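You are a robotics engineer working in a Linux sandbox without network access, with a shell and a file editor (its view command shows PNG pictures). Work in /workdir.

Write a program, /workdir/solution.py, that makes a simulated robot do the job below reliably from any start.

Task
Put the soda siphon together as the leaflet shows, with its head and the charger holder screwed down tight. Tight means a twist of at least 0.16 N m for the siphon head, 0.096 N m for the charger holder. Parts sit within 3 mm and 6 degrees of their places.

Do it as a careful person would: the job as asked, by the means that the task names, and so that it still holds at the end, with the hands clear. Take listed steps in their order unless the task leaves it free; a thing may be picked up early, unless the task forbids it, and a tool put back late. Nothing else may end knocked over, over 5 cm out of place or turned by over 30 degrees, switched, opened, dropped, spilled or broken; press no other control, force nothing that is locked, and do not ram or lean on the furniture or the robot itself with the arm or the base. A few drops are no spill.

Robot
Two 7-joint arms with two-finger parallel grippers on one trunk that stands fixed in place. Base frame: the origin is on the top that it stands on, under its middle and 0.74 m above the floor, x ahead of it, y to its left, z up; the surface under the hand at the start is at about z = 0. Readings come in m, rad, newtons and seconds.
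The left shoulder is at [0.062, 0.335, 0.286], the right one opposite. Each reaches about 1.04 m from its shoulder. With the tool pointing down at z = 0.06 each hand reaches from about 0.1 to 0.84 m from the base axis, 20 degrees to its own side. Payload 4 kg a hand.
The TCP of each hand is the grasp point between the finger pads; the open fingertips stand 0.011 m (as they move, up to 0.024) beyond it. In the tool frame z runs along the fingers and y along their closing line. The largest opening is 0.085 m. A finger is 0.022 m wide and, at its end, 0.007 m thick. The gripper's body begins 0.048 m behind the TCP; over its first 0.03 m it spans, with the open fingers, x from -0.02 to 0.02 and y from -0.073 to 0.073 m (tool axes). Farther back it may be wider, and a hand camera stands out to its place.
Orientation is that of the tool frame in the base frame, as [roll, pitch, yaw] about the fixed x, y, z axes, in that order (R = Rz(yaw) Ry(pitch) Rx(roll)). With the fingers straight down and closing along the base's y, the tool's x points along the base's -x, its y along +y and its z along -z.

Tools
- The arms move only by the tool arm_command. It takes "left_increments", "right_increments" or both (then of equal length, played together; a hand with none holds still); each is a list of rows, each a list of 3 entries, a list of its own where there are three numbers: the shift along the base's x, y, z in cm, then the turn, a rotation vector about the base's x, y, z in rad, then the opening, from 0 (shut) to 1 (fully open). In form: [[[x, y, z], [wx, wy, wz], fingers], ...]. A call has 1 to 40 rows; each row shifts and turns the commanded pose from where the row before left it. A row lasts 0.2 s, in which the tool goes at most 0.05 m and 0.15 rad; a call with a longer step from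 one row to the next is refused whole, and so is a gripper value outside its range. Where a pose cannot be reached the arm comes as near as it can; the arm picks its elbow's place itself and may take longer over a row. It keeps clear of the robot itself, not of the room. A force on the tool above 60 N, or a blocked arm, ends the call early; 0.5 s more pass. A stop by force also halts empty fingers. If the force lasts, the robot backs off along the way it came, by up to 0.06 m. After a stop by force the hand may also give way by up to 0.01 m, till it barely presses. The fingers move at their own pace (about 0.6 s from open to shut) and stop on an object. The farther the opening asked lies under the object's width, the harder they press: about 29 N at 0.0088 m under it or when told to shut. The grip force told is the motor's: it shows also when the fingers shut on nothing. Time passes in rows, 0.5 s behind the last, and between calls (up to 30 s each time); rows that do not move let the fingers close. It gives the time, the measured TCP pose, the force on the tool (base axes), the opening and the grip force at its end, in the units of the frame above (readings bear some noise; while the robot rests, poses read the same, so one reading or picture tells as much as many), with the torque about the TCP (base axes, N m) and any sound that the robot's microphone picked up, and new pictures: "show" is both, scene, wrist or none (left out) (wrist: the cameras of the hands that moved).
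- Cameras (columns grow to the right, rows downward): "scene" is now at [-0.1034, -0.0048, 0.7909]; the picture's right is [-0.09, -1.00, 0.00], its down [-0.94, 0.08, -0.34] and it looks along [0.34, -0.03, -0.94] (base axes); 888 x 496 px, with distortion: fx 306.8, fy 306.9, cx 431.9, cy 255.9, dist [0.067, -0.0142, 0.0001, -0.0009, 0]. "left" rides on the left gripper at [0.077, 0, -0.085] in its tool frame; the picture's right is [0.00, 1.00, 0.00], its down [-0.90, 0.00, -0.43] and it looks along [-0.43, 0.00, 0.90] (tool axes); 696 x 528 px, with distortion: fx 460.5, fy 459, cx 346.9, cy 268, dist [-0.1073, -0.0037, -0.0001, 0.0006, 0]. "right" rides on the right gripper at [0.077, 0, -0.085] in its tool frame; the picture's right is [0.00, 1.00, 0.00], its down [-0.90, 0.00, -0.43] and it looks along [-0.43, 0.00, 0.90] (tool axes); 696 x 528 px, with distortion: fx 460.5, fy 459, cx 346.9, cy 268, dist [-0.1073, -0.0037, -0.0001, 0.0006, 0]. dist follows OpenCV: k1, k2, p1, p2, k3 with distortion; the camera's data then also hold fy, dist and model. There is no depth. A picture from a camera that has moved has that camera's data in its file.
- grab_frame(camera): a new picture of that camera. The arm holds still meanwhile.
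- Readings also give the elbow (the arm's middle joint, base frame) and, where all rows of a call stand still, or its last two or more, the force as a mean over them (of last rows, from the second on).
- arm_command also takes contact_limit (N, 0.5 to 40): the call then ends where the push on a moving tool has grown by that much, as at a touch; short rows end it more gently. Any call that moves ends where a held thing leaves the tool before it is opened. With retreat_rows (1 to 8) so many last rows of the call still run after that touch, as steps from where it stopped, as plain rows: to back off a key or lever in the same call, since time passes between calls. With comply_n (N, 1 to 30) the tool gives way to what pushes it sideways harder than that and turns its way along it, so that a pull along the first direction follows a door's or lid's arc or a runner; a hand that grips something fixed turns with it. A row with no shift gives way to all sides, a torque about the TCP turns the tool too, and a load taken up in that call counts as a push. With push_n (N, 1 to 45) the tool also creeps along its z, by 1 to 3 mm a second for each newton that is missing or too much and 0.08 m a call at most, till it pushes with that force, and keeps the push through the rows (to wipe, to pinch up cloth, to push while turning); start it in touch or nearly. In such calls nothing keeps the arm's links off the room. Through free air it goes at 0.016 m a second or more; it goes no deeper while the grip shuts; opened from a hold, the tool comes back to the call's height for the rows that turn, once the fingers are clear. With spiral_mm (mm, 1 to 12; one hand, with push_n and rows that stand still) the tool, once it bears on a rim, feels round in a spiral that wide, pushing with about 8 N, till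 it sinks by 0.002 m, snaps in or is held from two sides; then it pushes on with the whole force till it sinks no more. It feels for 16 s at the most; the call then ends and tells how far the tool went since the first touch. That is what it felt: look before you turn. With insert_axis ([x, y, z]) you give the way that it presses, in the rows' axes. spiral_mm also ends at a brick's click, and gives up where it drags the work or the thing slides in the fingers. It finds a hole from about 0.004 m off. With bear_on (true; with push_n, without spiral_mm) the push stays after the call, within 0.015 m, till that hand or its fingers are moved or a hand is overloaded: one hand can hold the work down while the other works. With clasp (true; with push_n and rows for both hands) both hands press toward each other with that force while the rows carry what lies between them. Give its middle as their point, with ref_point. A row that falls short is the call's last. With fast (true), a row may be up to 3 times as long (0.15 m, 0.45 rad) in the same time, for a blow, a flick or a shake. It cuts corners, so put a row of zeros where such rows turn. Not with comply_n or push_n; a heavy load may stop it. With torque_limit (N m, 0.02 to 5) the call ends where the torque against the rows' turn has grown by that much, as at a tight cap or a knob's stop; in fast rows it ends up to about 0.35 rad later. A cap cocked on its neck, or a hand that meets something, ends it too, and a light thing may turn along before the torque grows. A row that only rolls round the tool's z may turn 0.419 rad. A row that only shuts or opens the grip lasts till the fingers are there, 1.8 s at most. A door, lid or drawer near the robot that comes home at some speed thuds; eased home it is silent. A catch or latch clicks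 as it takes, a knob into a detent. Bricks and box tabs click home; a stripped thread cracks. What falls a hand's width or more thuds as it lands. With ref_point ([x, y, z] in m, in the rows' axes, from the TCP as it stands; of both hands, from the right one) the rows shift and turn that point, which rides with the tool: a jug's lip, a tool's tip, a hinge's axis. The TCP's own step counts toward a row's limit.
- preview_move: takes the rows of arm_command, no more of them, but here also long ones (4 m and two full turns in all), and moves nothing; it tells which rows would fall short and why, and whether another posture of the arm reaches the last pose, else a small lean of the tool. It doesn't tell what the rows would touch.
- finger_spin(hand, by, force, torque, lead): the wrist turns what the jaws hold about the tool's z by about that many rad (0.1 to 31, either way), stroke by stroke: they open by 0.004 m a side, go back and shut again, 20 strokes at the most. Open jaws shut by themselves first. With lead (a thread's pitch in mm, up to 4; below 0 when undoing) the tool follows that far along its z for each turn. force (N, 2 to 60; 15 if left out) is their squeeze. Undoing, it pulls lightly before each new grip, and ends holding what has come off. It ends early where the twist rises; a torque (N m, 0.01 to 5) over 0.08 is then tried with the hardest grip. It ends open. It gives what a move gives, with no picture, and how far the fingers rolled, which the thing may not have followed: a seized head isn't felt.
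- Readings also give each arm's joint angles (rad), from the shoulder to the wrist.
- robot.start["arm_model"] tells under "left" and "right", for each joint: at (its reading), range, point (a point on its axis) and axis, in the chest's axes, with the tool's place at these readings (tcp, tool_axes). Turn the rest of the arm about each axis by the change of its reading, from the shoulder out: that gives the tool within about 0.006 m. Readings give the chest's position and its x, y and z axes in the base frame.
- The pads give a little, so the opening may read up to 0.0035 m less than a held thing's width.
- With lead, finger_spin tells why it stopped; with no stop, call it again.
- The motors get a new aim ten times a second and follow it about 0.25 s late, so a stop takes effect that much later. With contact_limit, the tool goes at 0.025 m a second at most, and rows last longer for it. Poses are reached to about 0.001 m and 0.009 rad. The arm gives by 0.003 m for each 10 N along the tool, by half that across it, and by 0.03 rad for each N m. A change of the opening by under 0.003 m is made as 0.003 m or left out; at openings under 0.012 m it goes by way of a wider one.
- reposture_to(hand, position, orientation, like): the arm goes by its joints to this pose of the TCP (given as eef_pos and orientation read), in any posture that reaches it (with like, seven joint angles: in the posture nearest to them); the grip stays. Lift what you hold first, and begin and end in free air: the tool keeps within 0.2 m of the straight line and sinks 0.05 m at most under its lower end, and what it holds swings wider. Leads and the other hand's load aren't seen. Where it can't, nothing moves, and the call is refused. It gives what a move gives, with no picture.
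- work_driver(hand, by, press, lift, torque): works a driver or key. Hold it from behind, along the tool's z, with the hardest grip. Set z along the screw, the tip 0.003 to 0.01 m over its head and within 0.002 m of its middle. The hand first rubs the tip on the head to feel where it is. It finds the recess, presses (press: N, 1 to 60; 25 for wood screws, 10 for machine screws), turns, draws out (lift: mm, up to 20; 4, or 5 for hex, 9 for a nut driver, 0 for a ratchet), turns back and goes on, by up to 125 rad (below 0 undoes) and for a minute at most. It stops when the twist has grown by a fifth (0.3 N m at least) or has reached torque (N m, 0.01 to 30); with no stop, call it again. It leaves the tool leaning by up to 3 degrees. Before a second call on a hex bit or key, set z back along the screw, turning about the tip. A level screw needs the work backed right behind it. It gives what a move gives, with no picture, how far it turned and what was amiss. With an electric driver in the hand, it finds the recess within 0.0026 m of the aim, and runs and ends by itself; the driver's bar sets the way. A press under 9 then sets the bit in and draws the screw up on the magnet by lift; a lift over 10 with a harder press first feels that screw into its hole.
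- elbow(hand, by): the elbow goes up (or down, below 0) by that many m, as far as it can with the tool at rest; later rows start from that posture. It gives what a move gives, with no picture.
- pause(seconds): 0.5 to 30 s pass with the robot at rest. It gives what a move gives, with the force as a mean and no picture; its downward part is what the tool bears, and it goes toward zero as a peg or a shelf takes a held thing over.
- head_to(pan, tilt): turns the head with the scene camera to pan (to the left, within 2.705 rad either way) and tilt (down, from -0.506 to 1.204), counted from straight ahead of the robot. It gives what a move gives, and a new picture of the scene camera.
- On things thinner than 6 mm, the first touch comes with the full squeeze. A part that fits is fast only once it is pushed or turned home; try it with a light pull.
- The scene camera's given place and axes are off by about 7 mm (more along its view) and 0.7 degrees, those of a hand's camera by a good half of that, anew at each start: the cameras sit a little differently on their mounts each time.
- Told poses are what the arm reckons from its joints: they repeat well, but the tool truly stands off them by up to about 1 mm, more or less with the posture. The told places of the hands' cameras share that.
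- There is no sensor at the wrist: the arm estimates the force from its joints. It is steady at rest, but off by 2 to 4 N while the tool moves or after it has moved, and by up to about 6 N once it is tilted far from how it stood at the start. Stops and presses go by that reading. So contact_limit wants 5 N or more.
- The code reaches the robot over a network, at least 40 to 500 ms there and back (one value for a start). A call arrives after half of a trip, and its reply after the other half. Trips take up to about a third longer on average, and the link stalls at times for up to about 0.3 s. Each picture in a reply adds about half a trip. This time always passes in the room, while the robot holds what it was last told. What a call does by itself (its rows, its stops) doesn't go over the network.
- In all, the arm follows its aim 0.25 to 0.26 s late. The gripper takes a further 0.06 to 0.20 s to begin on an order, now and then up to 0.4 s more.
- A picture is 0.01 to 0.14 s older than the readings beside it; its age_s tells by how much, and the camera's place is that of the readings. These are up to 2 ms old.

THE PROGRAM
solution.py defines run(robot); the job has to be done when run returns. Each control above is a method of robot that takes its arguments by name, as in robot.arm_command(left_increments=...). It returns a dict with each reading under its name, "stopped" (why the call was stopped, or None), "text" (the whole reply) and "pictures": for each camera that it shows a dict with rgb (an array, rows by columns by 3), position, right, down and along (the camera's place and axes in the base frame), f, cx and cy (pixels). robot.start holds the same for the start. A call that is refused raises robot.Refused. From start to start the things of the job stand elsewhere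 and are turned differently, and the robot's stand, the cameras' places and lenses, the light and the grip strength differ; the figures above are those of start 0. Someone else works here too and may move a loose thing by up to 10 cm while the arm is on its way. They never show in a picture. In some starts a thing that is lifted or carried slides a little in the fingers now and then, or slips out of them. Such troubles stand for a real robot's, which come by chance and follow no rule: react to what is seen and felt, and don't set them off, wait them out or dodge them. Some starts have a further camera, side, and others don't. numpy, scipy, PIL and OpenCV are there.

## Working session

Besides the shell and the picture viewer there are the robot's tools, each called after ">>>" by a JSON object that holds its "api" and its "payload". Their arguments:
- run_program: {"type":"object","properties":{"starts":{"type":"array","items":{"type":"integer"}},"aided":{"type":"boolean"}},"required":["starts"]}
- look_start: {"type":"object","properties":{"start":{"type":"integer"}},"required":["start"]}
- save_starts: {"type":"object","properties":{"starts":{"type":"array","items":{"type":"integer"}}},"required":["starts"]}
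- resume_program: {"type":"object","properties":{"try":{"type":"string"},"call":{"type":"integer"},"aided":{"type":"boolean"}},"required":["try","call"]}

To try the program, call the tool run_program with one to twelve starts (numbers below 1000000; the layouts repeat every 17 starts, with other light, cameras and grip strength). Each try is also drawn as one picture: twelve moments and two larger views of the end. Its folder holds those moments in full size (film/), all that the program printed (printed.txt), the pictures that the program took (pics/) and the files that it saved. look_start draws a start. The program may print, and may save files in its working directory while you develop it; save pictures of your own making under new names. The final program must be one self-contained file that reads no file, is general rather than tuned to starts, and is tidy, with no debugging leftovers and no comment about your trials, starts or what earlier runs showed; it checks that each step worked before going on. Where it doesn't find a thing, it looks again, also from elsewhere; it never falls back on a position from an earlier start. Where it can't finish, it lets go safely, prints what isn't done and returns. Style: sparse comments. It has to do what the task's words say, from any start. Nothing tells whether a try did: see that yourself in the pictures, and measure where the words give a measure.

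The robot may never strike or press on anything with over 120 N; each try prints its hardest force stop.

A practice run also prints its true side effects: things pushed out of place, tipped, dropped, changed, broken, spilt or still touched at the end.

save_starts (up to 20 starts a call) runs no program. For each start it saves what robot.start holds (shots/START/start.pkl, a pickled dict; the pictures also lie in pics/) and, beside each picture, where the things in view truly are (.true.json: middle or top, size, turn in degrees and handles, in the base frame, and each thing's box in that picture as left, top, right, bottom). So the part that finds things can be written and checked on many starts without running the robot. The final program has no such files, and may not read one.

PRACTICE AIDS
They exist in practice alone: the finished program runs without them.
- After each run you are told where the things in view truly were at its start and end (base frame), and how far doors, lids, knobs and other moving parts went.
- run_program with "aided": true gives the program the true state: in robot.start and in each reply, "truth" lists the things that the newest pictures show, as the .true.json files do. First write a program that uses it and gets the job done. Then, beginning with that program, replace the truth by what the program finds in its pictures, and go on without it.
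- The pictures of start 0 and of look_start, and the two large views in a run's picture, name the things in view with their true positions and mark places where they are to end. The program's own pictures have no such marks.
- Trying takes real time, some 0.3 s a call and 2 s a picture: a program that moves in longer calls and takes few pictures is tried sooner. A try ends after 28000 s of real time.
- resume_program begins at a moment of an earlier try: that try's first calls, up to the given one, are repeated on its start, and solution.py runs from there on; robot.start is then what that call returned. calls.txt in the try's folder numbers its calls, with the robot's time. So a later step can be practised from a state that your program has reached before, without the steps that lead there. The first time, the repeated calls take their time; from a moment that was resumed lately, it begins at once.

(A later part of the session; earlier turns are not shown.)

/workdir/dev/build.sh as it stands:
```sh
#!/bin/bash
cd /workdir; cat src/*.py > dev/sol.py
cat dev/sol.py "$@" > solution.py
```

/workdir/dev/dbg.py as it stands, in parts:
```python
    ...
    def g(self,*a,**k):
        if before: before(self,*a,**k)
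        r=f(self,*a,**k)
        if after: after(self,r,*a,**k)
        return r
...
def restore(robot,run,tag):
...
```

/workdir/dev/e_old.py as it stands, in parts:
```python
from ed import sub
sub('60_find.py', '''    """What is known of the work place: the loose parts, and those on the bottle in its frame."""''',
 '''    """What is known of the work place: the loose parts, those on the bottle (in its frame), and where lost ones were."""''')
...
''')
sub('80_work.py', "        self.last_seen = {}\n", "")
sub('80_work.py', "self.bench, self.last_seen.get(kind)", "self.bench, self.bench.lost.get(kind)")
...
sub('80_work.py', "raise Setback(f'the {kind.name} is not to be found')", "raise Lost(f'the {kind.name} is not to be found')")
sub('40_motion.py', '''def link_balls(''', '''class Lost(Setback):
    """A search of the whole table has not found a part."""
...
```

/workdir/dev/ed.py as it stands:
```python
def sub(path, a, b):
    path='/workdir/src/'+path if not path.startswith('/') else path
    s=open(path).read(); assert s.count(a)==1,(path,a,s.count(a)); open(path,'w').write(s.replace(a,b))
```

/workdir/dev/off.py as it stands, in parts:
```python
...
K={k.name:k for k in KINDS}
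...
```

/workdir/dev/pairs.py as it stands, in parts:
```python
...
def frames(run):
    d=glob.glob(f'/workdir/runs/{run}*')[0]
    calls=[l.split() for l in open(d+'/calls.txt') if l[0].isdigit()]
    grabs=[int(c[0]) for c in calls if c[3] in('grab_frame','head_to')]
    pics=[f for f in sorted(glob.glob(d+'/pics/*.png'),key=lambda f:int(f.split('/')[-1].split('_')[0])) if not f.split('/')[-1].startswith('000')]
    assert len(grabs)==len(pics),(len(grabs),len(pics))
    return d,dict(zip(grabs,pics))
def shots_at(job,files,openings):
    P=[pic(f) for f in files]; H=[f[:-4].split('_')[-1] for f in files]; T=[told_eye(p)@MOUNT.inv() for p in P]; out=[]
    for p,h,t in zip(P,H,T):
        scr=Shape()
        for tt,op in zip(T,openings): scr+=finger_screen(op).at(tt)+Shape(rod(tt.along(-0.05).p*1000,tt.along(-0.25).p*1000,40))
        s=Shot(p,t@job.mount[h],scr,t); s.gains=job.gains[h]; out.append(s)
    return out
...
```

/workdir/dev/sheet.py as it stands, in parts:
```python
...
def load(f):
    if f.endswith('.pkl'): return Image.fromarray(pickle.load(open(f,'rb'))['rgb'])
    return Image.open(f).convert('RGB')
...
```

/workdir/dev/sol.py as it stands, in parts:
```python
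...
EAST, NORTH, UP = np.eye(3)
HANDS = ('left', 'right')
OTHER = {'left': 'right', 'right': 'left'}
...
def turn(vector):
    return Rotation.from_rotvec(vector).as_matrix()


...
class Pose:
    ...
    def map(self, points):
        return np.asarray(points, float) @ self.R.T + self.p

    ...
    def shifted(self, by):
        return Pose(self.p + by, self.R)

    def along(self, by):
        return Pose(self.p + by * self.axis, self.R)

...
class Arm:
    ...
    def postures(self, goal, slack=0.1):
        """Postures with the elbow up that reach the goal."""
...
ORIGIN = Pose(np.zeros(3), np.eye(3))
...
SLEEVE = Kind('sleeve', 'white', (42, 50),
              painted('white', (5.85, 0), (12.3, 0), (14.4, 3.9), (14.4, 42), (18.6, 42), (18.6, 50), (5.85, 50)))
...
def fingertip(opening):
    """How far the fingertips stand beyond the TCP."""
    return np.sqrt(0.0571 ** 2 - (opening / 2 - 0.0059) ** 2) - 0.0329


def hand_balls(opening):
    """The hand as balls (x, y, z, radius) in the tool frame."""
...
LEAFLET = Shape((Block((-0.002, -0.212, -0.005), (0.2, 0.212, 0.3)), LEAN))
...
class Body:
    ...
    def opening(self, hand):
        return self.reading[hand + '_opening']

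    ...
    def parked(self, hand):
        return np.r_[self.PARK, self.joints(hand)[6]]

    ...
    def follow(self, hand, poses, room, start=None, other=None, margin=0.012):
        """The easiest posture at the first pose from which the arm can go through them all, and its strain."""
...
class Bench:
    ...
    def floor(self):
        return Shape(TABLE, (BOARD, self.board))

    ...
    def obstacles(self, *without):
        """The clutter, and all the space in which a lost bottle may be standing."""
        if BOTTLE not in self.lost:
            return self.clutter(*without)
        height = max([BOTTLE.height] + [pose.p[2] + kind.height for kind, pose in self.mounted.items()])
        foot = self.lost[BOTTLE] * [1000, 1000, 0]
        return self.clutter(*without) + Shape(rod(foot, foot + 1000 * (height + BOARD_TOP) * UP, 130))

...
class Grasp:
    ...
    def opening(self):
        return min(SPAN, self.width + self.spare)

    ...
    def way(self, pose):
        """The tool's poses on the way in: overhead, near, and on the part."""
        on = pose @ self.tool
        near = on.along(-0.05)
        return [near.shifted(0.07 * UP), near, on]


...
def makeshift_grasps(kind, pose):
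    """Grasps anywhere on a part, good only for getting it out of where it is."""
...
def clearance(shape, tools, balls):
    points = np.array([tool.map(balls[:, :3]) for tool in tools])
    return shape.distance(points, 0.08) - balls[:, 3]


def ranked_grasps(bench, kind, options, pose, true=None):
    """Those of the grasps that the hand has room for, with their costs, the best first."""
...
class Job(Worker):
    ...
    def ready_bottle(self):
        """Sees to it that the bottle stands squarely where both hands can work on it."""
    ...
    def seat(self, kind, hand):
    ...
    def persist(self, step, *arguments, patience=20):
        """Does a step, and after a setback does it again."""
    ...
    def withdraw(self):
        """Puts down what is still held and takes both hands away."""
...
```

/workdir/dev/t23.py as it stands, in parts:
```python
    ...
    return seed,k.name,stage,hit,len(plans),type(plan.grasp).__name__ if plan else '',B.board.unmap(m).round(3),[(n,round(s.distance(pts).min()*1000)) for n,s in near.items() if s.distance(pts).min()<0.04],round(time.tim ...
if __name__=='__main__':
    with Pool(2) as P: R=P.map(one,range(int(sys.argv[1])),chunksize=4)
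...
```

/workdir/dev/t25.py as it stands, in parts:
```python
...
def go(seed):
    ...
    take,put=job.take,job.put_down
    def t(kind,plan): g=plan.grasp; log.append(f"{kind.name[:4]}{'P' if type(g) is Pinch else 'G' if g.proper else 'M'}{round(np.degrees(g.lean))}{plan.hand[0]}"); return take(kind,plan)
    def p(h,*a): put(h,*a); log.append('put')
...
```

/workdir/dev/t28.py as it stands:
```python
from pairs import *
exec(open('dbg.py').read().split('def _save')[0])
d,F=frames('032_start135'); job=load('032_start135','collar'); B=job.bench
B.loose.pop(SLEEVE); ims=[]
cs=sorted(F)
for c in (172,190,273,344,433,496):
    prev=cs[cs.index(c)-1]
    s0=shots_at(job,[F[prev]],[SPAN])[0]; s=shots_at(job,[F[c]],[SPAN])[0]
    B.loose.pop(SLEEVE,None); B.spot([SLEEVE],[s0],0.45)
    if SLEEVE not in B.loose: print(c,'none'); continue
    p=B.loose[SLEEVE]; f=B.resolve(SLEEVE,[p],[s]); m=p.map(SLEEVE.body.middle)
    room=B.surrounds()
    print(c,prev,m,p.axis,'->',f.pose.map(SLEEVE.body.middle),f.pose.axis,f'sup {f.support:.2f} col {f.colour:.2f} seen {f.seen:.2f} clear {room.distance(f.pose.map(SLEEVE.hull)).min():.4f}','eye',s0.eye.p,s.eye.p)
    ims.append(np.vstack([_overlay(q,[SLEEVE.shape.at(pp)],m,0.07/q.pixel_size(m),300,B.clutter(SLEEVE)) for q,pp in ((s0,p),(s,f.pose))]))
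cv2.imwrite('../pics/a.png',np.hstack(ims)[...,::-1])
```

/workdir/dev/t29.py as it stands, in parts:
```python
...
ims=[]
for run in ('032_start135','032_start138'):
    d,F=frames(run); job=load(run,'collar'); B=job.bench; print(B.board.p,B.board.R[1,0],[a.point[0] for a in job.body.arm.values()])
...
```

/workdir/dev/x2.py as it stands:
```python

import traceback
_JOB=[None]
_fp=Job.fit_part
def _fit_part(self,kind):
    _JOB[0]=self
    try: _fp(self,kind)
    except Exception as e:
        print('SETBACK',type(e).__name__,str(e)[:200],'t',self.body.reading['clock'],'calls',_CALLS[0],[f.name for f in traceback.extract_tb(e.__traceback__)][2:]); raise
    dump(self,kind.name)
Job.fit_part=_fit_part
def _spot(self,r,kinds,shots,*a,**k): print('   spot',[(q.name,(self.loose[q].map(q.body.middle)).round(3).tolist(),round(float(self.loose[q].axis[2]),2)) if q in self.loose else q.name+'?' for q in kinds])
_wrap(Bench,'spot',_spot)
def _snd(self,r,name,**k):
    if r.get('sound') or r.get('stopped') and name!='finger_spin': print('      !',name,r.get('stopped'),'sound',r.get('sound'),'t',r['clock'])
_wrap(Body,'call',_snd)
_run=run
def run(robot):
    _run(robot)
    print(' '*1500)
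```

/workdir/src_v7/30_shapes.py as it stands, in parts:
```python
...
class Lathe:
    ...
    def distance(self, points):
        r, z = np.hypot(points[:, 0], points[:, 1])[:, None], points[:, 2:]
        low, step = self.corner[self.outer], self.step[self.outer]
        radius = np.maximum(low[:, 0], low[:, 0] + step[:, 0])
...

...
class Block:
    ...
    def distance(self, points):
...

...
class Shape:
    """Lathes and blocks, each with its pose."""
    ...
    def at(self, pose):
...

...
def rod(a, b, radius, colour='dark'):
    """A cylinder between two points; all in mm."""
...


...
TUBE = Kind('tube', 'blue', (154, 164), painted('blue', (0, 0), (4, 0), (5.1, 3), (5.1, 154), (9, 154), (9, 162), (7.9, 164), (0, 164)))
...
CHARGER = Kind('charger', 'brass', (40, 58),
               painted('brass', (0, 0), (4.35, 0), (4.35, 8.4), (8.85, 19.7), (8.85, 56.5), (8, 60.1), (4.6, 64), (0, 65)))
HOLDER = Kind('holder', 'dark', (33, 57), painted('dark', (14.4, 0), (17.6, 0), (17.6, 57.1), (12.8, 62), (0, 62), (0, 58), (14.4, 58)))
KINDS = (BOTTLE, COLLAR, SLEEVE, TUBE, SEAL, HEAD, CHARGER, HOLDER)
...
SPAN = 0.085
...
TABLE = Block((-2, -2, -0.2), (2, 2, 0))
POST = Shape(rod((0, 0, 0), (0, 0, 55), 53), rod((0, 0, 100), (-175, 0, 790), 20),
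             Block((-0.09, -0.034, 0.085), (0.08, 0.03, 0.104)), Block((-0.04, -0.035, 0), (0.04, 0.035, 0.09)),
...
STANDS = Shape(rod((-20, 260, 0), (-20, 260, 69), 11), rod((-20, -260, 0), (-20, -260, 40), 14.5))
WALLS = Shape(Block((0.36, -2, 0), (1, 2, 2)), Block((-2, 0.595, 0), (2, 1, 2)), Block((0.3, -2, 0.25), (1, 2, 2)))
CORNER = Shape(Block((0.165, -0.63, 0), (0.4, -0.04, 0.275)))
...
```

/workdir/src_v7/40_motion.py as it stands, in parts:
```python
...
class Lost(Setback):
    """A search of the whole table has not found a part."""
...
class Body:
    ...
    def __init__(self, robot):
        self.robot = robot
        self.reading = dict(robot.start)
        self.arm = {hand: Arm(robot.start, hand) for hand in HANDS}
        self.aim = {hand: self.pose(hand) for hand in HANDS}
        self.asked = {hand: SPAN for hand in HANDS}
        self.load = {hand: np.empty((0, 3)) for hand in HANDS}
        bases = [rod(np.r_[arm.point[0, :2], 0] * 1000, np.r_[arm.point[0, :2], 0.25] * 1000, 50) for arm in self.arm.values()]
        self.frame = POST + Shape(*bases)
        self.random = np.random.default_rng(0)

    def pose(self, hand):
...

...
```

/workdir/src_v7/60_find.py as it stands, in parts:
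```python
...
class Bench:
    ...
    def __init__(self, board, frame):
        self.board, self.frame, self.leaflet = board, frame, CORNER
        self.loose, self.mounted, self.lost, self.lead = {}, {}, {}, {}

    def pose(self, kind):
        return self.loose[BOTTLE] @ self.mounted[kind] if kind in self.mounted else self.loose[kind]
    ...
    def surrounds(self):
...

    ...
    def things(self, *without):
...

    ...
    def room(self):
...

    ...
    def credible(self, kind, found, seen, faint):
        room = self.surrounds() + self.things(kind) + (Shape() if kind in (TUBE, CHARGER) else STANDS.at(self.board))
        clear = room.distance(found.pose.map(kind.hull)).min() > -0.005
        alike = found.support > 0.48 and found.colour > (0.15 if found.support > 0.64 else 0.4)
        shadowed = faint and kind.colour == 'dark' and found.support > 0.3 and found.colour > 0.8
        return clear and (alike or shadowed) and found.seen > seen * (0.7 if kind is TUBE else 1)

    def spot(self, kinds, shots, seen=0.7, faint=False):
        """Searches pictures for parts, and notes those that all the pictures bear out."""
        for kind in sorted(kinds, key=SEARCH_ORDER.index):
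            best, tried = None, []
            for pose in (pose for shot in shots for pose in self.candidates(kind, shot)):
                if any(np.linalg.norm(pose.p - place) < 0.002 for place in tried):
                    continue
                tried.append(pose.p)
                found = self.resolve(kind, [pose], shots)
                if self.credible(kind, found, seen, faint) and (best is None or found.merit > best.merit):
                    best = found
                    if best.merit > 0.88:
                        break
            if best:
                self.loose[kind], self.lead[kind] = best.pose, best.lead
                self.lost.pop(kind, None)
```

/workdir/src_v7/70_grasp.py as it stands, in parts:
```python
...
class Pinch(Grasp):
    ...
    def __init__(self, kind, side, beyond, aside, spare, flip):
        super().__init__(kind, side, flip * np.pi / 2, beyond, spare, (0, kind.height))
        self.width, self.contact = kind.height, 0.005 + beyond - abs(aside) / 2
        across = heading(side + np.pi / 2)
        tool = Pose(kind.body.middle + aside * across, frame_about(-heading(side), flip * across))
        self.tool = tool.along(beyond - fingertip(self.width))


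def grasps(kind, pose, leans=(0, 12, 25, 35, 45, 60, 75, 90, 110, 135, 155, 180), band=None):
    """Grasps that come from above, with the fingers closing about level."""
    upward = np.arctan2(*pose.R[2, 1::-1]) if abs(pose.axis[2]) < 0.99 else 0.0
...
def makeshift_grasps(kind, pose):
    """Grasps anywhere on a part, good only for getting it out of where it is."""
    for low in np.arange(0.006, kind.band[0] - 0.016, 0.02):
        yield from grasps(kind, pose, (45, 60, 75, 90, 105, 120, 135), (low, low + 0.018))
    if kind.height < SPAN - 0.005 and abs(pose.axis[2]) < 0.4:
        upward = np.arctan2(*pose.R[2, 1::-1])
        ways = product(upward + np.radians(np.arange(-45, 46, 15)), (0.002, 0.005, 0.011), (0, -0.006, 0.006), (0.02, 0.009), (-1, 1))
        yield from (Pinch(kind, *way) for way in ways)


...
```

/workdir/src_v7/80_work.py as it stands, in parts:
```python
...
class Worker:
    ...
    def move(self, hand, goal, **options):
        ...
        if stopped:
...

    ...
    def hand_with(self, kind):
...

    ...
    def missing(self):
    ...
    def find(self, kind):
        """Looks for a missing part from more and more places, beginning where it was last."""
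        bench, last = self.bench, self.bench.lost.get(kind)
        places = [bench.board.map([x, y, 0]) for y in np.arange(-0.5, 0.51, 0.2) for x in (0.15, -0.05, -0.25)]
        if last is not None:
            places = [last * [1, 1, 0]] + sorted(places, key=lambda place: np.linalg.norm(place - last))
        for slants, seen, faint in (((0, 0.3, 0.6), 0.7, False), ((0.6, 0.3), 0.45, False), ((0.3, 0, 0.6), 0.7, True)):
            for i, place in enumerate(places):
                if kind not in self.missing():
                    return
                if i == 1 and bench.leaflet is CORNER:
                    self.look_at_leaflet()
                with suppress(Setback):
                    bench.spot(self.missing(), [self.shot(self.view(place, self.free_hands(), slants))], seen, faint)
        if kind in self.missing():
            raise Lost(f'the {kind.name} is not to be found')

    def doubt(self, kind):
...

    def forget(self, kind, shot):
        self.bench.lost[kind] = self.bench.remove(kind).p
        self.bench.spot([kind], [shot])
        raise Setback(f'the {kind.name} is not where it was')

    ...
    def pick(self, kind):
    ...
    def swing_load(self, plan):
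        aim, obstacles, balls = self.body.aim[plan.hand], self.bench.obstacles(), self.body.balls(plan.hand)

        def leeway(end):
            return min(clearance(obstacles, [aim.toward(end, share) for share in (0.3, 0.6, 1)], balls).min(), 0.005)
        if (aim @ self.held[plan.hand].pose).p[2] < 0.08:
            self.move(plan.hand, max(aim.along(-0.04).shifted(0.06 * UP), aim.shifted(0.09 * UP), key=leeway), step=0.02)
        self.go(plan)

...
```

```bash
cd /workdir; cat > /tmp/e.py <<'EOF'
from ed import sub
sub('30_shapes.py',"rod((0, 0, 0), (0, 0, 55), 53)","rod((0, 0, 0), (0, 0, 55), 50)")
sub('30_shapes.py',"Block((0.36, -2, 0), (1, 2, 2)), Block((-2, 0.595, 0), (2, 1, 2))","Block((0.388, -2, 0), (1, 2, 2)), Block((-2, 0.61, 0), (2, 1, 2))")
sub('40_motion.py',"np.r_[arm.point[0, :2], 0.25] * 1000, 50)","np.r_[arm.point[0, :2], 0.25] * 1000, 48)")
sub('60_find.py',"""        self.loose, self.mounted, self.lost, self.lead = {}, {}, {}, {}
""","""        self.loose, self.mounted, self.lost, self.lead = {}, {}, {}, {}
        self.mirages = {kind: [] for kind in KINDS}
""")
sub('60_find.py',"""        room = self.surrounds() + self.things(kind) + (Shape() if kind in (TUBE, CHARGER) else STANDS.at(self.board))
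        clear = room.distance(found.pose.map(kind.hull)).min() > -0.005
""","""        hull, others = found.pose.map(kind.hull), self.things(kind) + (Shape() if kind in (TUBE, CHARGER) else STANDS.at(self.board))
        clear = others.distance(hull).min() > -0.005 and self.surrounds().distance(hull).min() > (-0.02 if found.support > 0.6 else -0.005)
""")
sub('60_find.py',"""    def spot(self, kinds, shots, seen=0.7, faint=False):""","""    def deceptive(self, kind, pose):
        \"\"\"Whether close looks have failed twice to bear out a part in this place.\"\"\"
        return sum(np.linalg.norm(pose.map(kind.body.middle) - place) < 0.02 for place in self.mirages[kind]) > 1

    def spot(self, kinds, shots, seen=0.7, faint=False):""")
sub('60_find.py',"""                if any(np.linalg.norm(pose.p - place) < 0.002 for place in tried):""","""                if self.deceptive(kind, pose) or any(np.linalg.norm(pose.p - place) < 0.002 for place in tried):""")
sub('80_work.py',"for x in (0.15, -0.05, -0.25)]","for x in (0.32, 0.15, -0.05, -0.25)]")
sub('80_work.py',"""        if kind in self.missing():
            raise Lost(""","""        if kind in self.missing():
            bench.mirages[kind].clear()
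            raise Lost(""")
sub('80_work.py',"""    def forget(self, kind, shot):
""","""    def forget(self, kind, shot):
        self.bench.mirages[kind].append(self.bench.pose(kind).map(kind.body.middle))
""")
EOF
PYTHONPATH=dev python3 /tmp/e.py; dev/build.sh dev/dbg.py dev/x2.py; cd dev; python3 t28.py; cat > t31.py <<'EOF'
from pairs import *
exec(open('dbg.py').read().split('def _save')[0])
d,F=frames('032_start138'); job=load('032_start138','charger'); B=job.bench
m=np.array([0.732,-0.037,0.018])
for c in [407, 466, 469, 472, 487, 529, 647, 775, 918, 994]:
    s=shots_at(job,[F[c]],[SPAN])[0]; out=[]
    for seen in (0.7,0.45):
        B.loose.pop(HOLDER,None); B.spot([HOLDER],[s],seen)
        out.append((B.loose[HOLDER].map(HOLDER.body.middle),B.loose[HOLDER].axis) if HOLDER in B.loose else None)
    print(c,out)
EOF
python3 t31.py
```

```text
172 169 [0.055 0.037 0.017] [ 0.272 -0.957  0.106] -> [0.056 0.035 0.017] [ 0.282 -0.953  0.111] sup 0.82 col 0.79 seen 0.87 clear -0.0053 eye [0.249 0.235 0.326] [0.091 0.094 0.25 ]
190 187 [0.057 0.036 0.017] [ 0.283 -0.954  0.101] -> [0.057 0.036 0.017] [ 0.285 -0.952  0.109] sup 0.80 col 0.87 seen 0.98 clear -0.0040 eye [ 0.257 -0.076  0.403] [0.207 0.113 0.142]
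273 269 [0.062 0.031 0.017] [ 0.308 -0.943  0.127] -> [0.058 0.026 0.017] [ 0.328 -0.934  0.142] sup 0.47 col 0.79 seen 0.98 clear -0.0041 eye [ 0.455 -0.391  0.331] [0.209 0.089 0.139]
344 341 [0.058 0.036 0.019] [ 0.422 -0.868  0.263] -> [0.056 0.035 0.017] [ 0.284 -0.951  0.127] sup 0.81 col 0.80 seen 0.91 clear -0.0052 eye [0.368 0.316 0.326] [0.087 0.1   0.249]
433 429 [0.061 0.031 0.017] [ 0.284 -0.952  0.113] -> [0.059 0.032 0.017] [ 0.345 -0.931  0.122] sup 0.20 col 0.55 seen 0.72 clear -0.0013 eye [ 0.454 -0.392  0.332] [0.106 0.062 0.244]
496 493 [0.058 0.036 0.019] [ 0.414 -0.874  0.256] -> [0.057 0.036 0.017] [ 0.286 -0.951  0.114] sup 0.82 col 0.88 seen 0.99 clear -0.0038 eye [0.368 0.316 0.326] [0.202 0.121 0.141]
407 [None, (array([ 0.728, -0.039,  0.018]), array([ 0.004,  1.   , -0.01 ]))]
466 [(array([ 0.733, -0.038,  0.018]), array([ 0.006,  1.   , -0.007])), (array([ 0.733, -0.038,  0.018]), array([ 0.006,  1.   , -0.007]))]
469 [(array([ 0.733, -0.038,  0.018]), array([ 0.009,  1.   , -0.018])), (array([ 0.733, -0.038,  0.018]), array([ 0.009,  1.   , -0.018]))]
472 [None, (array([ 0.733, -0.037,  0.018]), array([ 0.009,  1.   , -0.   ]))]
487 [None, (array([ 0.724, -0.041,  0.021]), array([-0.157,  0.982,  0.107]))]
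529 [(array([ 0.732, -0.038,  0.018]), array([-0.002,  1.   , -0.003])), (array([ 0.732, -0.038,  0.018]), array([-0.002,  1.   , -0.003]))]
647 [None, (array([ 0.733, -0.038,  0.018]), array([ 0.013,  1.   , -0.007]))]
775 [None, (array([ 0.733, -0.037,  0.018]), array([ 0.005,  1.   , -0.003]))]
918 [None, (array([ 0.733, -0.037,  0.018]), array([0.004, 1.   , 0.001]))]
994 [(array([ 0.732, -0.038,  0.018]), array([ 0.004,  1.   , -0.01 ])), (array([ 0.732, -0.038,  0.018]), array([ 0.004,  1.   , -0.01 ]))]
```

```bash
cd /workdir; cat > /tmp/e.py <<'EOF'
from ed import sub
sub('80_work.py',"""            bench.mirages[kind].clear()
            raise Lost(f'the {kind.name} is not to be found')""","""            passed_over, bench.mirages[kind] = len(bench.mirages[kind]) > 1, []
            raise (Setback if passed_over else Lost)(f'the {kind.name} is not to be found')""")
EOF
PYTHONPATH=dev python3 /tmp/e.py; dev/build.sh dev/dbg.py dev/x2.py; cd dev; cat t23.py; cat > t32.py <<'EOF'
from off import *
import traceback
from multiprocessing import Pool
class Done(Exception): pass
def go(job,k):
    B=job.bench; log=[]; t0=time.process_time()
    job.doubt=lambda kind:None; job.holding_shot=lambda h:None
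    job.look_at_leaflet=lambda: setattr(B,'leaflet',LEAFLET.at(ORIGIN.shifted([0.18,-0.35,0])))
    take,put=job.take,job.put_down
    def t(kind,plan): g=plan.grasp; log.append(f"{kind.name[:4]}{'P' if type(g) is Pinch else 'G' if g.proper else 'M'}{round(np.degrees(g.lean))}{plan.hand[0]}"); return take(kind,plan)
    def p(h,*a): put(h,*a); log.append('put')
    def ins(*a): raise Done
    job.take,job.put_down,job.insert=t,p,ins; ok=False
    for i in range(5):
        try:
            job.ready_bottle(); job.seat(k,job.hand_with(k) or job.pick(k))
        except Done: ok=True; break
        except Setback as e: log.append(str(e)) if 'another' not in str(e) else 0
        except Exception as e: log.append(traceback.format_exc())
    return k.name,ok,' '.join(log)[:150],round(time.process_time()-t0)
def lay(k,m,axis):
    R=turn((np.arctan2(axis[1],axis[0])+np.pi/2)*UP)@k.lying[0]; p=Pose([0,0,-(k.hull@R.T)[:,2].min()],R)
    return p.shifted((np.r_[m,0]-p.map(k.body.middle))*[1,1,0])
def case(a):
    run,tag,name,m,axis=a; job=load(run,tag); k=K[name]; job.bench.loose[k]=lay(k,m,axis); return a[2:],go(job,k)
if __name__=='__main__':
    C=[('032_start135','collar','sleeve',(0.056,0.035),(0.28,-0.95))]
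    for y in (-0.037,0.15,0.35):
        for s in (1,-1):
            C+=[('032_start138','charger','holder',(0.732,y),(0,s)),('032_start138','collar','sleeve',(0.731,y),(0,s)),('032_start138','head','charger',(0.741,y),(0,s))]
    with Pool(2) as P:
        for r in P.imap(case,C): print(r)
EOF
python3 t32.py
```

```text
from off import *
from multiprocessing import Pool
import itertools
RUNS=[r.split('/')[-1] for r in sorted(glob.glob('/workdir/runs/02[78]*')) if os.path.exists(r+'/state_holder.pkl')]
ORDER=list(PLACES)
def scene(seed):
    rng=np.random.default_rng(seed); run=RUNS[rng.integers(len(RUNS))]
    k=[SLEEVE,TUBE,TUBE,HEAD,CHARGER,HOLDER,HOLDER,COLLAR,SEAL][seed%9]
    i=ORDER.index(k); job=load(run,ORDER[max(i-1,0)].name); B=job.bench
    if i==0: B.mounted.clear()
    B.leaflet=LEAFLET.at(ORIGIN.shifted([0.179,rng.choice([-0.39,-0.37,-0.355,-0.28]),0]))
    src=B.loose.pop(k).p if k in B.loose else B.board.map([-0.1,0.2,0]); b=B.loose[BOTTLE].p; room=B.clutter()
    while True:
        at=(src+rng.uniform(0.2,1.1)*(b-src)+rng.normal(size=3)*0.04)*[1,1,0]
        R=turn(rng.uniform(0,6.28)*UP)@(np.eye(3) if k.ring else k.lying[rng.integers(len(k.lying))])
        def put(at):
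            p=Pose([0,0,0],R); p=p.shifted(at-p.map(k.body.middle)*[1,1,0]); return p.shifted((-(p.map(k.hull)[:,2]-B.level(p.map(k.hull)))).max()*UP)
        if room.distance(put(at).map(k.hull)).min()>0.0005: break
    d=heading(rng.uniform(0,6.28)) if k.ring else unit(np.cross(R[:,2],UP))*rng.choice([-1,1])
    far=rng.exponential(0.25 if k in(HOLDER,CHARGER) else 0.06); hit=False
    for step in np.arange(0,far,0.002):
        if room.distance(put(at+0.002*d).map(k.hull)).min()<0.0005: hit=True; break
        if at[0]<-0.05 or at[1]<B.board.p[1]-0.55: break
        at=at+0.002*d
    p=put(at); B.loose[k]=B.settled(k,p) if B.on_edge(k,p) else p
    return job,k,hit,run
def one(seed):
    job,k,hit,run=scene(seed); B=job.bench; p=B.loose[k]; t=time.time()
    for stage,opts in enumerate((grasps(k,p),makeshift_grasps(k,p))):
        plans=job.grasp_plans(k,list(opts),HANDS); plan=job.body.choose(plans,B.room())
        if plan: break
    else: stage=2
    m=p.map(k.body.middle); pts=p.map(k.hull)
    near={'bottle':B.shape(BOTTLE).at(B.loose[BOTTLE]),'leaf':B.leaflet.at(B.board),'wall':WALLS.at(B.board),'frame':B.frame,'stand':STANDS.at(B.board),'part':B.things(k,BOTTLE)}
    return seed,k.name,stage,hit,len(plans),type(plan.grasp).__name__ if plan else '',B.board.unmap(m).round(3),[(n,round(s.distance(pts).min()*1000)) for n,s in near.items() if s.distance(pts).min()<0.04],round(time.time()-t,1)
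if __name__=='__main__':
    with Pool(2) as P: R=P.map(one,range(int(sys.argv[1])),chunksize=4)
    for r in R:
        if r[2]==2: print(*r)
    print(Counter((r[1],r[2]) for r in R)); print(Counter(r[2] for r in R),Counter(r[5] for r in R if r[2]==1),max(r[-1] for r in R))
    pickle.dump(R,open('mc.pkl','wb'))
(('sleeve', (0.056, 0.035), (0.28, -0.95)), ('sleeve', True, 'sleeP90r put sleeG45r', 4))
(('holder', (0.732, -0.037), (0, 1)), ('holder', False, 'the holder is out of reach the holder is out of reach the holder is out of reach the holder is out of reach the holder is out of reach', 4))
(('sleeve', (0.731, -0.037), (0, 1)), ('sleeve', False, 'the sleeve is out of reach the sleeve is out of reach the sleeve is out of reach the sleeve is out of reach the sleeve is out of reach', 4))
(('charger', (0.741, -0.037), (0, 1)), ('charger', False, 'the charger is out of reach the charger is out of reach the charger is out of reach the charger is out of reach the charger is out of reach', 4))
(('holder', (0.732, -0.037), (0, -1)), ('holder', False, 'the holder is out of reach the holder is out of reach the holder is out of reach the holder is out of reach the holder is out of reach', 4))
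(('sleeve', (0.731, -0.037), (0, -1)), ('sleeve', False, 'the sleeve is out of reach the sleeve is out of reach the sleeve is out of reach the sleeve is out of reach the sleeve is out of reach', 4))
(('charger', (0.741, -0.037), (0, -1)), ('charger', False, 'the charger is out of reach the charger is out of reach the charger is out of reach the charger is out of reach the charger is out of reach', 4))
(('holder', (0.732, 0.15), (0, 1)), ('holder', False, 'the holder is out of reach the holder is out of reach the holder is out of reach the holder is out of reach the holder is out of reach', 4))
(('sleeve', (0.731, 0.15), (0, 1)), ('sleeve', False, 'the sleeve is out of reach the sleeve is out of reach the sleeve is out of reach the sleeve is out of reach the sleeve is out of reach', 5))
(('charger', (0.741, 0.15), (0, 1)), ('charger', False, 'the charger is out of reach the charger is out of reach the charger is out of reach the charger is out of reach the charger is out of reach', 4))
(('holder', (0.732, 0.15), (0, -1)), ('holder', False, 'the holder is out of reach the holder is out of reach the holder is out of reach the holder is out of reach the holder is out of reach', 4))
(('sleeve', (0.731, 0.15), (0, -1)), ('sleeve', False, 'the sleeve is out of reach the sleeve is out of reach the sleeve is out of reach the sleeve is out of reach the sleeve is out of reach', 5))
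(('charger', (0.741, 0.15), (0, -1)), ('charger', False, 'the charger is out of reach the charger is out of reach the charger is out of reach the charger is out of reach the charger is out of reach', 4))
(('holder', (0.732, 0.35), (0, 1)), ('holder', False, 'the holder is out of reach the holder is out of reach the holder is out of reach the holder is out of reach the holder is out of reach', 4))
(('sleeve', (0.731, 0.35), (0, 1)), ('sleeve', False, 'the sleeve is out of reach the sleeve is out of reach the sleeve is out of reach the sleeve is out of reach the sleeve is out of reach', 5))
(('charger', (0.741, 0.35), (0, 1)), ('charger', False, 'the charger is out of reach the charger is out of reach the charger is out of reach the charger is out of reach the charger is out of reach', 4))
(('holder', (0.732, 0.35), (0, -1)), ('holder', False, 'the holder is out of reach the holder is out of reach the holder is out of reach the holder is out of reach the holder is out of reach', 4))
(('sleeve', (0.731, 0.35), (0, -1)), ('sleeve', False, 'the sleeve is out of reach the sleeve is out of reach the sleeve is out of reach the sleeve is out of reach the sleeve is out of reach', 5))
(('charger', (0.741, 0.35), (0, -1)), ('charger', False, 'the charger is out of reach the charger is out of reach the charger is out of reach the charger is out of reach the charger is out of reach', 4))
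```

```bash
cd /workdir/dev; cat > t33.py <<'EOF'
from t32 import *
job=load('032_start138','charger'); B=job.bench; k=HOLDER; p=B.loose[k]=lay(k,(0.732,0.15),(0,1)); B.leaflet=LEAFLET.at(ORIGIN.shifted([0.18,-0.35,0]))
opts=[g for g in makeshift_grasps(k,p) if type(g) is Pinch]
print(len(opts),sum(g.contact>0.0035 for g in opts))
R=ranked_grasps(B,k,opts,p); print(len(R))
for c,g in R: print(round(c,2),g.way(p)[2].axis,[len(job.body.arm[h].postures(w)) for h in HANDS for w in g.way(p)],[job.body.follow(h,g.way(p),B.room(),other=job.body.parked(OTHER[h]))[1] for h in HANDS])
for g in opts:
    if g.spare==0.009 and g.contact>0.0035:
        w=g.way(p); b=hand_balls(g.opening); sl=np.where(b[:,3]>0,0.004,0)
        if w[2].axis[0]>0.2: print(w[2].axis,w[2].R[:,0],round(g.contact,4),(clearance(B.obstacles(k),w,b)-sl).min(axis=1),(clearance(B.floor(),w[2:],b)-sl).min())
EOF
python3 t33.py | head -70
```

```text
252 252
0
[ 0.707  0.    -0.707] [-0.707  0.    -0.707] 0.007 [-0.009  0.033  0.006] 0.010146134886130087
[ 0.707  0.    -0.707] [ 0.707 -0.     0.707] 0.007 [-0.04   0.018  0.006] 0.010146134886130087
[ 0.707  0.    -0.707] [-0.707  0.    -0.707] 0.004 [-0.003  0.033  0.01 ] 0.005903494199010803
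[ 0.707  0.    -0.707] [ 0.707 -0.     0.707] 0.004 [-0.035  0.024  0.01 ] 0.005903494199010803
[ 0.707  0.    -0.707] [-0.707  0.    -0.707] 0.004 [-0.015  0.033  0.001] 0.014388775573249371
[ 0.707  0.    -0.707] [ 0.707 -0.     0.707] 0.004 [-0.044  0.012  0.001] 0.014388775573249371
[ 0.707  0.    -0.707] [-0.707  0.    -0.707] 0.01 [-0.009  0.033  0.004] 0.008024814542570452
[ 0.707  0.    -0.707] [ 0.707 -0.     0.707] 0.01 [-0.037  0.017  0.004] 0.008024814542570452
[ 0.707  0.    -0.707] [-0.707  0.    -0.707] 0.007 [-0.003  0.033  0.008] 0.003782173855451154
[ 0.707  0.    -0.707] [ 0.707 -0.     0.707] 0.007 [-0.033  0.023  0.008] 0.003782173855451154
[ 0.707  0.    -0.707] [-0.707  0.    -0.707] 0.007 [-0.014  0.033 -0.001] 0.012267455229689736
[ 0.707  0.    -0.707] [ 0.707 -0.     0.707] 0.007 [-0.042  0.011 -0.001] 0.012267455229689736
[ 0.707  0.    -0.707] [-0.707  0.    -0.707] 0.016 [-0.006  0.033 -0.001] 0.003782173855451154
[ 0.707  0.    -0.707] [ 0.707 -0.     0.707] 0.016 [-0.033  0.017 -0.001] 0.003782173855451154
[ 0.707  0.    -0.707] [-0.707  0.    -0.707] 0.013 [-0.001  0.033  0.004] -0.00046046683166812985
[ 0.707  0.    -0.707] [ 0.707 -0.     0.707] 0.013 [-0.029  0.022  0.004] -0.00046046683166812985
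[ 0.707  0.    -0.707] [-0.707  0.    -0.707] 0.013 [-0.011  0.03  -0.005] 0.008024814542570452
[ 0.707  0.    -0.707] [ 0.707 -0.     0.707] 0.013 [-0.037  0.011 -0.005] 0.008024814542570452
[ 0.5    0.    -0.866] [-0.866  0.    -0.5  ] 0.007 [-0.031  0.005  0.004] 0.012497196371371963
[ 0.5    0.    -0.866] [ 0.866 -0.     0.5  ] 0.007 [-0.048 -0.028 -0.029] 0.012497196371371963
[ 0.5    0.    -0.866] [-0.866  0.    -0.5  ] 0.004 [-0.028  0.011  0.009] 0.009497196371371974
[ 0.5    0.    -0.866] [ 0.866 -0.     0.5  ] 0.004 [-0.045 -0.025 -0.023] 0.009497196371371974
[ 0.5    0.    -0.866] [-0.866  0.    -0.5  ] 0.004 [-0.034 -0.001 -0.001] 0.015497196371371966
[ 0.5    0.    -0.866] [ 0.866 -0.     0.5  ] 0.004 [-0.052 -0.031 -0.034] 0.015497196371371966
[ 0.5    0.    -0.866] [-0.866  0.    -0.5  ] 0.01 [-0.029  0.005  0.002] 0.009899120160018648
[ 0.5    0.    -0.866] [ 0.866 -0.     0.5  ] 0.01 [-0.048 -0.026 -0.03 ] 0.009899120160018648
[ 0.5    0.    -0.866] [-0.866  0.    -0.5  ] 0.007 [-0.026  0.011  0.008] 0.006899120160018646
[ 0.5    0.    -0.866] [ 0.866 -0.     0.5  ] 0.007 [-0.043 -0.023 -0.025] 0.006899120160018646
[ 0.5    0.    -0.866] [-0.866  0.    -0.5  ] 0.007 [-0.032 -0.001 -0.003] 0.012899120160018651
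[ 0.5    0.    -0.866] [ 0.866 -0.     0.5  ] 0.007 [-0.053 -0.029 -0.035] 0.012899120160018651
[ 0.5    0.    -0.866] [-0.866  0.    -0.5  ] 0.016 [-0.023  0.004 -0.001] 0.004702967737312019
[ 0.5    0.    -0.866] [ 0.866 -0.     0.5  ] 0.016 [-0.051 -0.02  -0.033] 0.004702967737312019
[ 0.5    0.    -0.866] [-0.866  0.    -0.5  ] 0.013 [-0.02   0.01   0.005] 0.0017029677373120167
[ 0.5    0.    -0.866] [ 0.866 -0.     0.5  ] 0.013 [-0.046 -0.017 -0.028] 0.0017029677373120167
[ 0.5    0.    -0.866] [-0.866  0.    -0.5  ] 0.013 [-0.027 -0.002 -0.006] 0.007702967737312022
[ 0.5    0.    -0.866] [ 0.866 -0.     0.5  ] 0.013 [-0.056 -0.023 -0.038] 0.007702967737312022
[ 0.259  0.    -0.966] [-0.966  0.    -0.259] 0.007 [-0.067 -0.053 -0.026] 0.015196005491123127
[ 0.259  0.    -0.966] [ 0.966 -0.     0.259] 0.007 [-0.105 -0.053 -0.064] 0.015196005491123127
[ 0.259  0.    -0.966] [-0.966  0.    -0.259] 0.004 [-0.062 -0.051 -0.02 ] 0.01364309122050801
[ 0.259  0.    -0.966] [ 0.966 -0.     0.259] 0.004 [-0.102 -0.051 -0.059] 0.01364309122050801
[ 0.259  0.    -0.966] [-0.966  0.    -0.259] 0.004 [-0.073 -0.054 -0.032] 0.016748919761738257
[ 0.259  0.    -0.966] [ 0.966 -0.     0.259] 0.004 [-0.107 -0.057 -0.07 ] 0.016748919761738257
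[ 0.259  0.    -0.966] [-0.966  0.    -0.259] 0.01 [-0.068 -0.05  -0.027] 0.012298228012255927
[ 0.259  0.    -0.966] [ 0.966 -0.     0.259] 0.01 [-0.102 -0.052 -0.065] 0.012298228012255927
[ 0.259  0.    -0.966] [-0.966  0.    -0.259] 0.007 [-0.062 -0.048 -0.021] 0.01074531374164081
[ 0.259  0.    -0.966] [ 0.966 -0.     0.259] 0.007 [-0.101 -0.048 -0.059] 0.01074531374164081
[ 0.259  0.    -0.966] [-0.966  0.    -0.259] 0.007 [-0.074 -0.051 -0.033] 0.013851142282871057
[ 0.259  0.    -0.966] [ 0.966 -0.     0.259] 0.007 [-0.104 -0.058 -0.071] 0.013851142282871057
[ 0.259  0.    -0.966] [-0.966  0.    -0.259] 0.016 [-0.07  -0.044 -0.029] 0.006502673054521513
[ 0.259  0.    -0.966] [ 0.966 -0.     0.259] 0.016 [-0.097 -0.054 -0.067] 0.006502673054521513
[ 0.259  0.    -0.966] [-0.966  0.    -0.259] 0.013 [-0.064 -0.042 -0.023] 0.004949758783906397
[ 0.259  0.    -0.966] [ 0.966 -0.     0.259] 0.013 [-0.095 -0.048 -0.061] 0.004949758783906397
[ 0.259  0.    -0.966] [-0.966  0.    -0.259] 0.013 [-0.076 -0.045 -0.034] 0.008055587325136643
[ 0.259  0.    -0.966] [ 0.966 -0.     0.259] 0.013 [-0.098 -0.06  -0.073] 0.008055587325136643
```

```bash
cd /workdir; cat > /tmp/e.py <<'EOF'
from ed import sub
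sub('70_grasp.py',"""        self.tool = tool.along(beyond - fingertip(self.width))
""","""        self.tool = tool.along(beyond - fingertip(self.width))

    def way(self, pose):
        return [(pose @ self.tool).along(-back) for back in (0.11, 0.05, 0)]
""")
sub('70_grasp.py',"np.radians(np.arange(-45, 46, 15)), (0.002","np.radians(np.arange(-60, 61, 15)), (0.002")
sub('80_work.py',"""            self.move(plan.hand, max(aim.along(-0.04).shifted(0.06 * UP), aim.shifted(0.09 * UP), key=leeway), step=0.02)
""","""            lifts = aim.along(-0.04).shifted(0.06 * UP), aim.shifted(0.09 * UP), aim.along(-0.08)
            self.move(plan.hand, max(lifts, key=leeway), step=0.02)
""")
EOF
PYTHONPATH=dev python3 /tmp/e.py; dev/build.sh dev/dbg.py dev/x2.py; cd dev; python3 t32.py
```

```text
(('sleeve', (0.056, 0.035), (0.28, -0.95)), ('sleeve', True, 'sleeP90r put sleeG45r', 5))
(('holder', (0.732, -0.037), (0, 1)), ('holder', True, 'holdP-90l put holdG60l', 5))
(('sleeve', (0.731, -0.037), (0, 1)), ('sleeve', True, 'sleeP90r put sleeG45l', 5))
(('charger', (0.741, -0.037), (0, 1)), ('charger', False, 'the charger is out of reach the charger is out of reach the charger is out of reach the charger is out of reach the charger is out of reach', 4))
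(('holder', (0.732, -0.037), (0, -1)), ('holder', True, 'holdP90l put holdG60r', 6))
(('sleeve', (0.731, -0.037), (0, -1)), ('sleeve', True, 'sleeP90l put sleeG45l', 5))
(('charger', (0.741, -0.037), (0, -1)), ('charger', False, 'the charger is out of reach the charger is out of reach the charger is out of reach the charger is out of reach the charger is out of reach', 4))
(('holder', (0.732, 0.15), (0, 1)), ('holder', True, 'holdP-90l put holdG60l', 6))
(('sleeve', (0.731, 0.15), (0, 1)), ('sleeve', True, 'sleeP-90l put sleeG45l', 5))
(('charger', (0.741, 0.15), (0, 1)), ('charger', False, 'the charger is out of reach the charger is out of reach the charger is out of reach the charger is out of reach the charger is out of reach', 4))
(('holder', (0.732, 0.15), (0, -1)), ('holder', True, 'holdP90l put holdG60l', 6))
(('sleeve', (0.731, 0.15), (0, -1)), ('sleeve', True, 'sleeP90l put sleeG45l', 6))
(('charger', (0.741, 0.15), (0, -1)), ('charger', False, 'the charger is out of reach the charger is out of reach the charger is out of reach the charger is out of reach the charger is out of reach', 4))
(('holder', (0.732, 0.35), (0, 1)), ('holder', True, 'holdP90l put holdG60l', 5))
(('sleeve', (0.731, 0.35), (0, 1)), ('sleeve', True, 'sleeP-90l put sleeG45l', 5))
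(('charger', (0.741, 0.35), (0, 1)), ('charger', False, 'the charger is out of reach the charger is out of reach the charger is out of reach the charger is out of reach the charger is out of reach', 4))
(('holder', (0.732, 0.35), (0, -1)), ('holder', True, 'holdP-90l put holdG60l', 6))
(('sleeve', (0.731, 0.35), (0, -1)), ('sleeve', True, 'sleeP-90l put sleeG45l', 6))
(('charger', (0.741, 0.35), (0, -1)), ('charger', False, 'the charger is out of reach the charger is out of reach the charger is out of reach the charger is out of reach the charger is out of reach', 4))
```

```bash
cd /workdir; grep -n "SETBACK\|DUMP" runs/032_start135/printed.txt | cut -c1-170 | head -5; sed -n 395,404p runs/032_start138/calls.txt | cut -c1-150; sed -n 108,124p runs/032_start135/calls.txt | cut -c1-150; head -3 runs/032_start135/calls.txt | cut -c1-200
```

```text
16:DUMP collar 176.9 calls 95
18:SETBACK Setback the sleeve has left the fingers t 194.8 calls 105 ['pick', 'take', 'holding_shot']
41:SETBACK Setback the sleeve is not where it was t 342.8 calls 172 ['pick', 'take', 'g', 'reach', 'look_at', 'forget']
49:SETBACK Setback the sleeve is not where it was t 384.6 calls 190 ['pick', 'take', 'g', 'reach', 'look_at', 'forget']
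78:SETBACK Setback the sleeve is not where it was t 590.6 calls 273 ['pick', 'take', 'g', 'reach', 'look_at', 'forget']
395 682.2 s reposture_to
396 684.9 s reposture_to
397 686.4 s reposture_to
398 687.5 s arm_command
399 688.9 s arm_command
400 692.0 s reposture_to
401 695.0 s reposture_to
402 698.6 s reposture_to
403 698.6 s grab_frame
404 703.6 s reposture_to
108 199.1 s reposture_to
109 202.7 s reposture_to
110 204.0 s arm_command
111 204.3 s grab_frame
112 206.5 s reposture_to
113 212.9 s reposture_to
114 213.2 s grab_frame
115 214.5 s reposture_to
116 218.0 s reposture_to
117 218.3 s grab_frame
118 220.4 s reposture_to
119 222.9 s reposture_to
120 223.2 s grab_frame
121 225.2 s reposture_to
122 230.5 s reposture_to
123 230.8 s grab_frame
124 233.2 s reposture_to
1 0.2 s grab_frame
2 3.7 s reposture_to
3 7.2 s reposture_to
```

```bash
cd /workdir; cat > dev/x8.py <<'EOF'

def run(robot):
    r,tag,k=('032_start138','charger',HOLDER) if robot.start['clock']>500 else ('032_start135','collar',SLEEVE)
    job=restore(robot,r,tag); b=job.body
    b.aim={h:b.pose(h) for h in HANDS}; b.asked={h:min(SPAN,b.opening(h)) for h in HANDS}
    job.bench.lost[k]=job.bench.loose.pop(k).p
    try: job.persist(job.fit_part,k)
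    except Setback as e: print('STOP',e)
    job.withdraw(); print('END',[q.name for q in job.done]); print(' '*1500)
EOF
dev/build.sh dev/dbg.py dev/x2.py dev/x8.py
```

```text
(no output)
```

>>> {"api": "resume_program", "payload": {"try": "032_start138", "call": 402}}

```text
start 138: the program ran to its end; ended at 5155 s after 2254 calls; force stops 0; side effects: none; picture: runs/033_start138/film.png
truly, at the start (base frame, m): siphon bottle middle [0.126, -0.187, 0.081], turned 178.0 degrees; neck collar middle [0.288, 0.066, 0.015], turned -130.0 degrees; level sleeve middle [0.303, 0.28, 0.034], turned 80.0 degrees; riser tube middle [0.337, 0.182, 0.091], turned -90.0 degrees; rubber seal middle [0.188, 0.141, 0.011], turned -150.0 degrees; soda charger middle [0.312, -0.388, 0.042], turned -143.0 degrees; siphon head middle [0.293, -0.297, 0.034], turned 23.0 degrees; charger holder middle [0.165, -0.087, 0.018], turned -108.0 degrees; siphon leaflet middle [0.633, -0.433, 0.133], turned -92.0 degrees; green work board middle [0.357, -0.078, 0.035], turned -90.0 degrees
truly, at the end (base frame, m): siphon bottle middle [0.374, -0.075, 0.09], turned 178.0 degrees; neck collar middle [0.374, -0.075, 0.145], turned -131.0 degrees; soda charger middle [0.374, -0.075, 0.238], turned 178.0 degrees; siphon head middle [0.371, -0.073, 0.194], turned 147.0 degrees; charger holder middle [0.715, -0.197, 0.018], turned -46.0 degrees
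truly, parts that move: door lever turns from 0 (shut) to 40 (open) degrees: -0 at the start, -0 to -0 on the way, -0 at the end
['holder?']
   spot ['holder?']
   spot ['holder?']
   spot ['holder?']
   spot ['holder?']
   spot ['holder?']
   spot ['holder?']
   spot ['holder?']
   spot ['holder?']
   spot ['holder?']
   spot ['holder?']
   spot ['holder?']
   spot ['holder?']
   spot ['holder?']
   spot ['holder?']
   spot ['holder?']
   spot ['holder?']
   spot ['holder?']
   spot ['holder?']
   spot ['holder?']
   spot ['holder?']
   spot ['holder?']
   spot ['holder?']
   spot ['holder?']
   spot ['holder?']
   spot ['holder?']
   spot ['holder?']
   spot ['holder?']
   spot ['holder?']
   spot ['holder?']
   spot ['holder?']
   spot ['holder?']
   spot ['holder?']
   spot [('holder', [0.17, 0.499, 0.018], -0.01)]
  reach holder right lean 75.0 spare 0.009 cost 12.1 t 5137.0
   spot ['holder?']
SETBACK Setback the holder is not where it was t 5148.0 calls 2252 ['pick', 'take', 'g', 'reach', 'look_at', 'forget']
STOP the holder is not where it was
END ['collar', 'head', 'charger', 'tube', 'sleeve', 'seal']
```

>>> {"api": "resume_program", "payload": {"try": "032_start135", "call": 110}}

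```text
start 135: the program ran to its end; ended at 366 s after 102 calls; force stops 0; side effects: none; picture: runs/034_start135/film.png
truly, at the start (base frame, m): siphon bottle middle [0.224, 0.182, 0.09], turned -21.0 degrees; neck collar middle [0.232, 0.386, 0.015], turned -159.0 degrees; level sleeve middle [0.105, 0.092, 0.025], turned 70.0 degrees; riser tube middle [0.287, 0.282, 0.091], turned -90.0 degrees; rubber seal middle [0.221, 0.304, 0.014], turned -22.0 degrees; soda charger middle [0.296, -0.28, 0.042], turned 144.0 degrees; siphon head middle [0.183, -0.176, 0.034], turned 10.0 degrees; charger holder middle [0.145, -0.047, 0.026], turned 96.0 degrees; green work board middle [0.307, 0.022, 0.035], turned -90.0 degrees
truly, at the end (base frame, m): siphon bottle middle [0.324, 0.023, 0.09], turned -25.0 degrees; neck collar middle [0.324, 0.023, 0.145], turned -96.0 degrees; level sleeve middle [0.323, 0.022, 0.154], turned -74.0 degrees; riser tube middle [0.287, 0.282, 0.091], turned -90.0 degrees; rubber seal middle [0.221, 0.304, 0.014], turned -22.0 degrees; soda charger middle [0.296, -0.28, 0.042], turned 144.0 degrees; siphon head middle [0.183, -0.176, 0.034], turned 10.0 degrees; charger holder middle [0.145, -0.047, 0.026], turned 96.0 degrees
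.0364 22.2
    meas sleeve n1 off -0.89 -0.42 z 196.7 tilt 0.17 sup 0.67 0.70 moved 0.3 bz 8.9 mouth [ -0.  -0. 162.] F [-1.3 -2.8 -3.6] t 329.4
   watch right slant 46.0 across 154.0 t 336.3
    meas sleeve n2 off 0.07 0.31 z 182.0 tilt 0.21 sup 0.72 0.64 moved 0.3 bz 8.5 mouth [ -0.  -0. 162.] F [-0.2 -3.  -2. ] t 336.3
    meas sleeve n2 off 0.09 0.59 z 171.6 tilt 0.29 sup 0.72 0.64 moved 0.6 bz 9.1 mouth [ -0.  -0. 162.] F [-0.1 -1.9 -2.7] t 339.2
    meas sleeve n2 off 0.20 0.49 z 168.1 tilt 0.23 sup 0.74 0.65 moved 0.2 bz 9.3 mouth [  0.  -0. 162.] F [ 0.4 -2.6 -3.9] t 341.9
    meas sleeve n2 off -0.26 -0.25 z 155.7 tilt 0.10 sup 0.73 0.66 moved 0.3 bz 9.1 mouth [ -0.  -0. 162.] F [-0.3 -3.8 -3.5] t 346.8
    meas sleeve n2 off -0.47 -0.42 z 120.0 tilt 0.04 sup 0.75 0.62 moved 0.3 bz 9.4 mouth [  0.  -0. 162.] F [ 1.3 -3.3 -3.2] t 352.7
    inspect sleeve [ -0.5  -0.4 120. ] tilt 0.2 spin 70 sup 0.52
    presence sleeve 0.70
DUMP sleeve 357.3 calls 100
END ['collar', 'sleeve']
```

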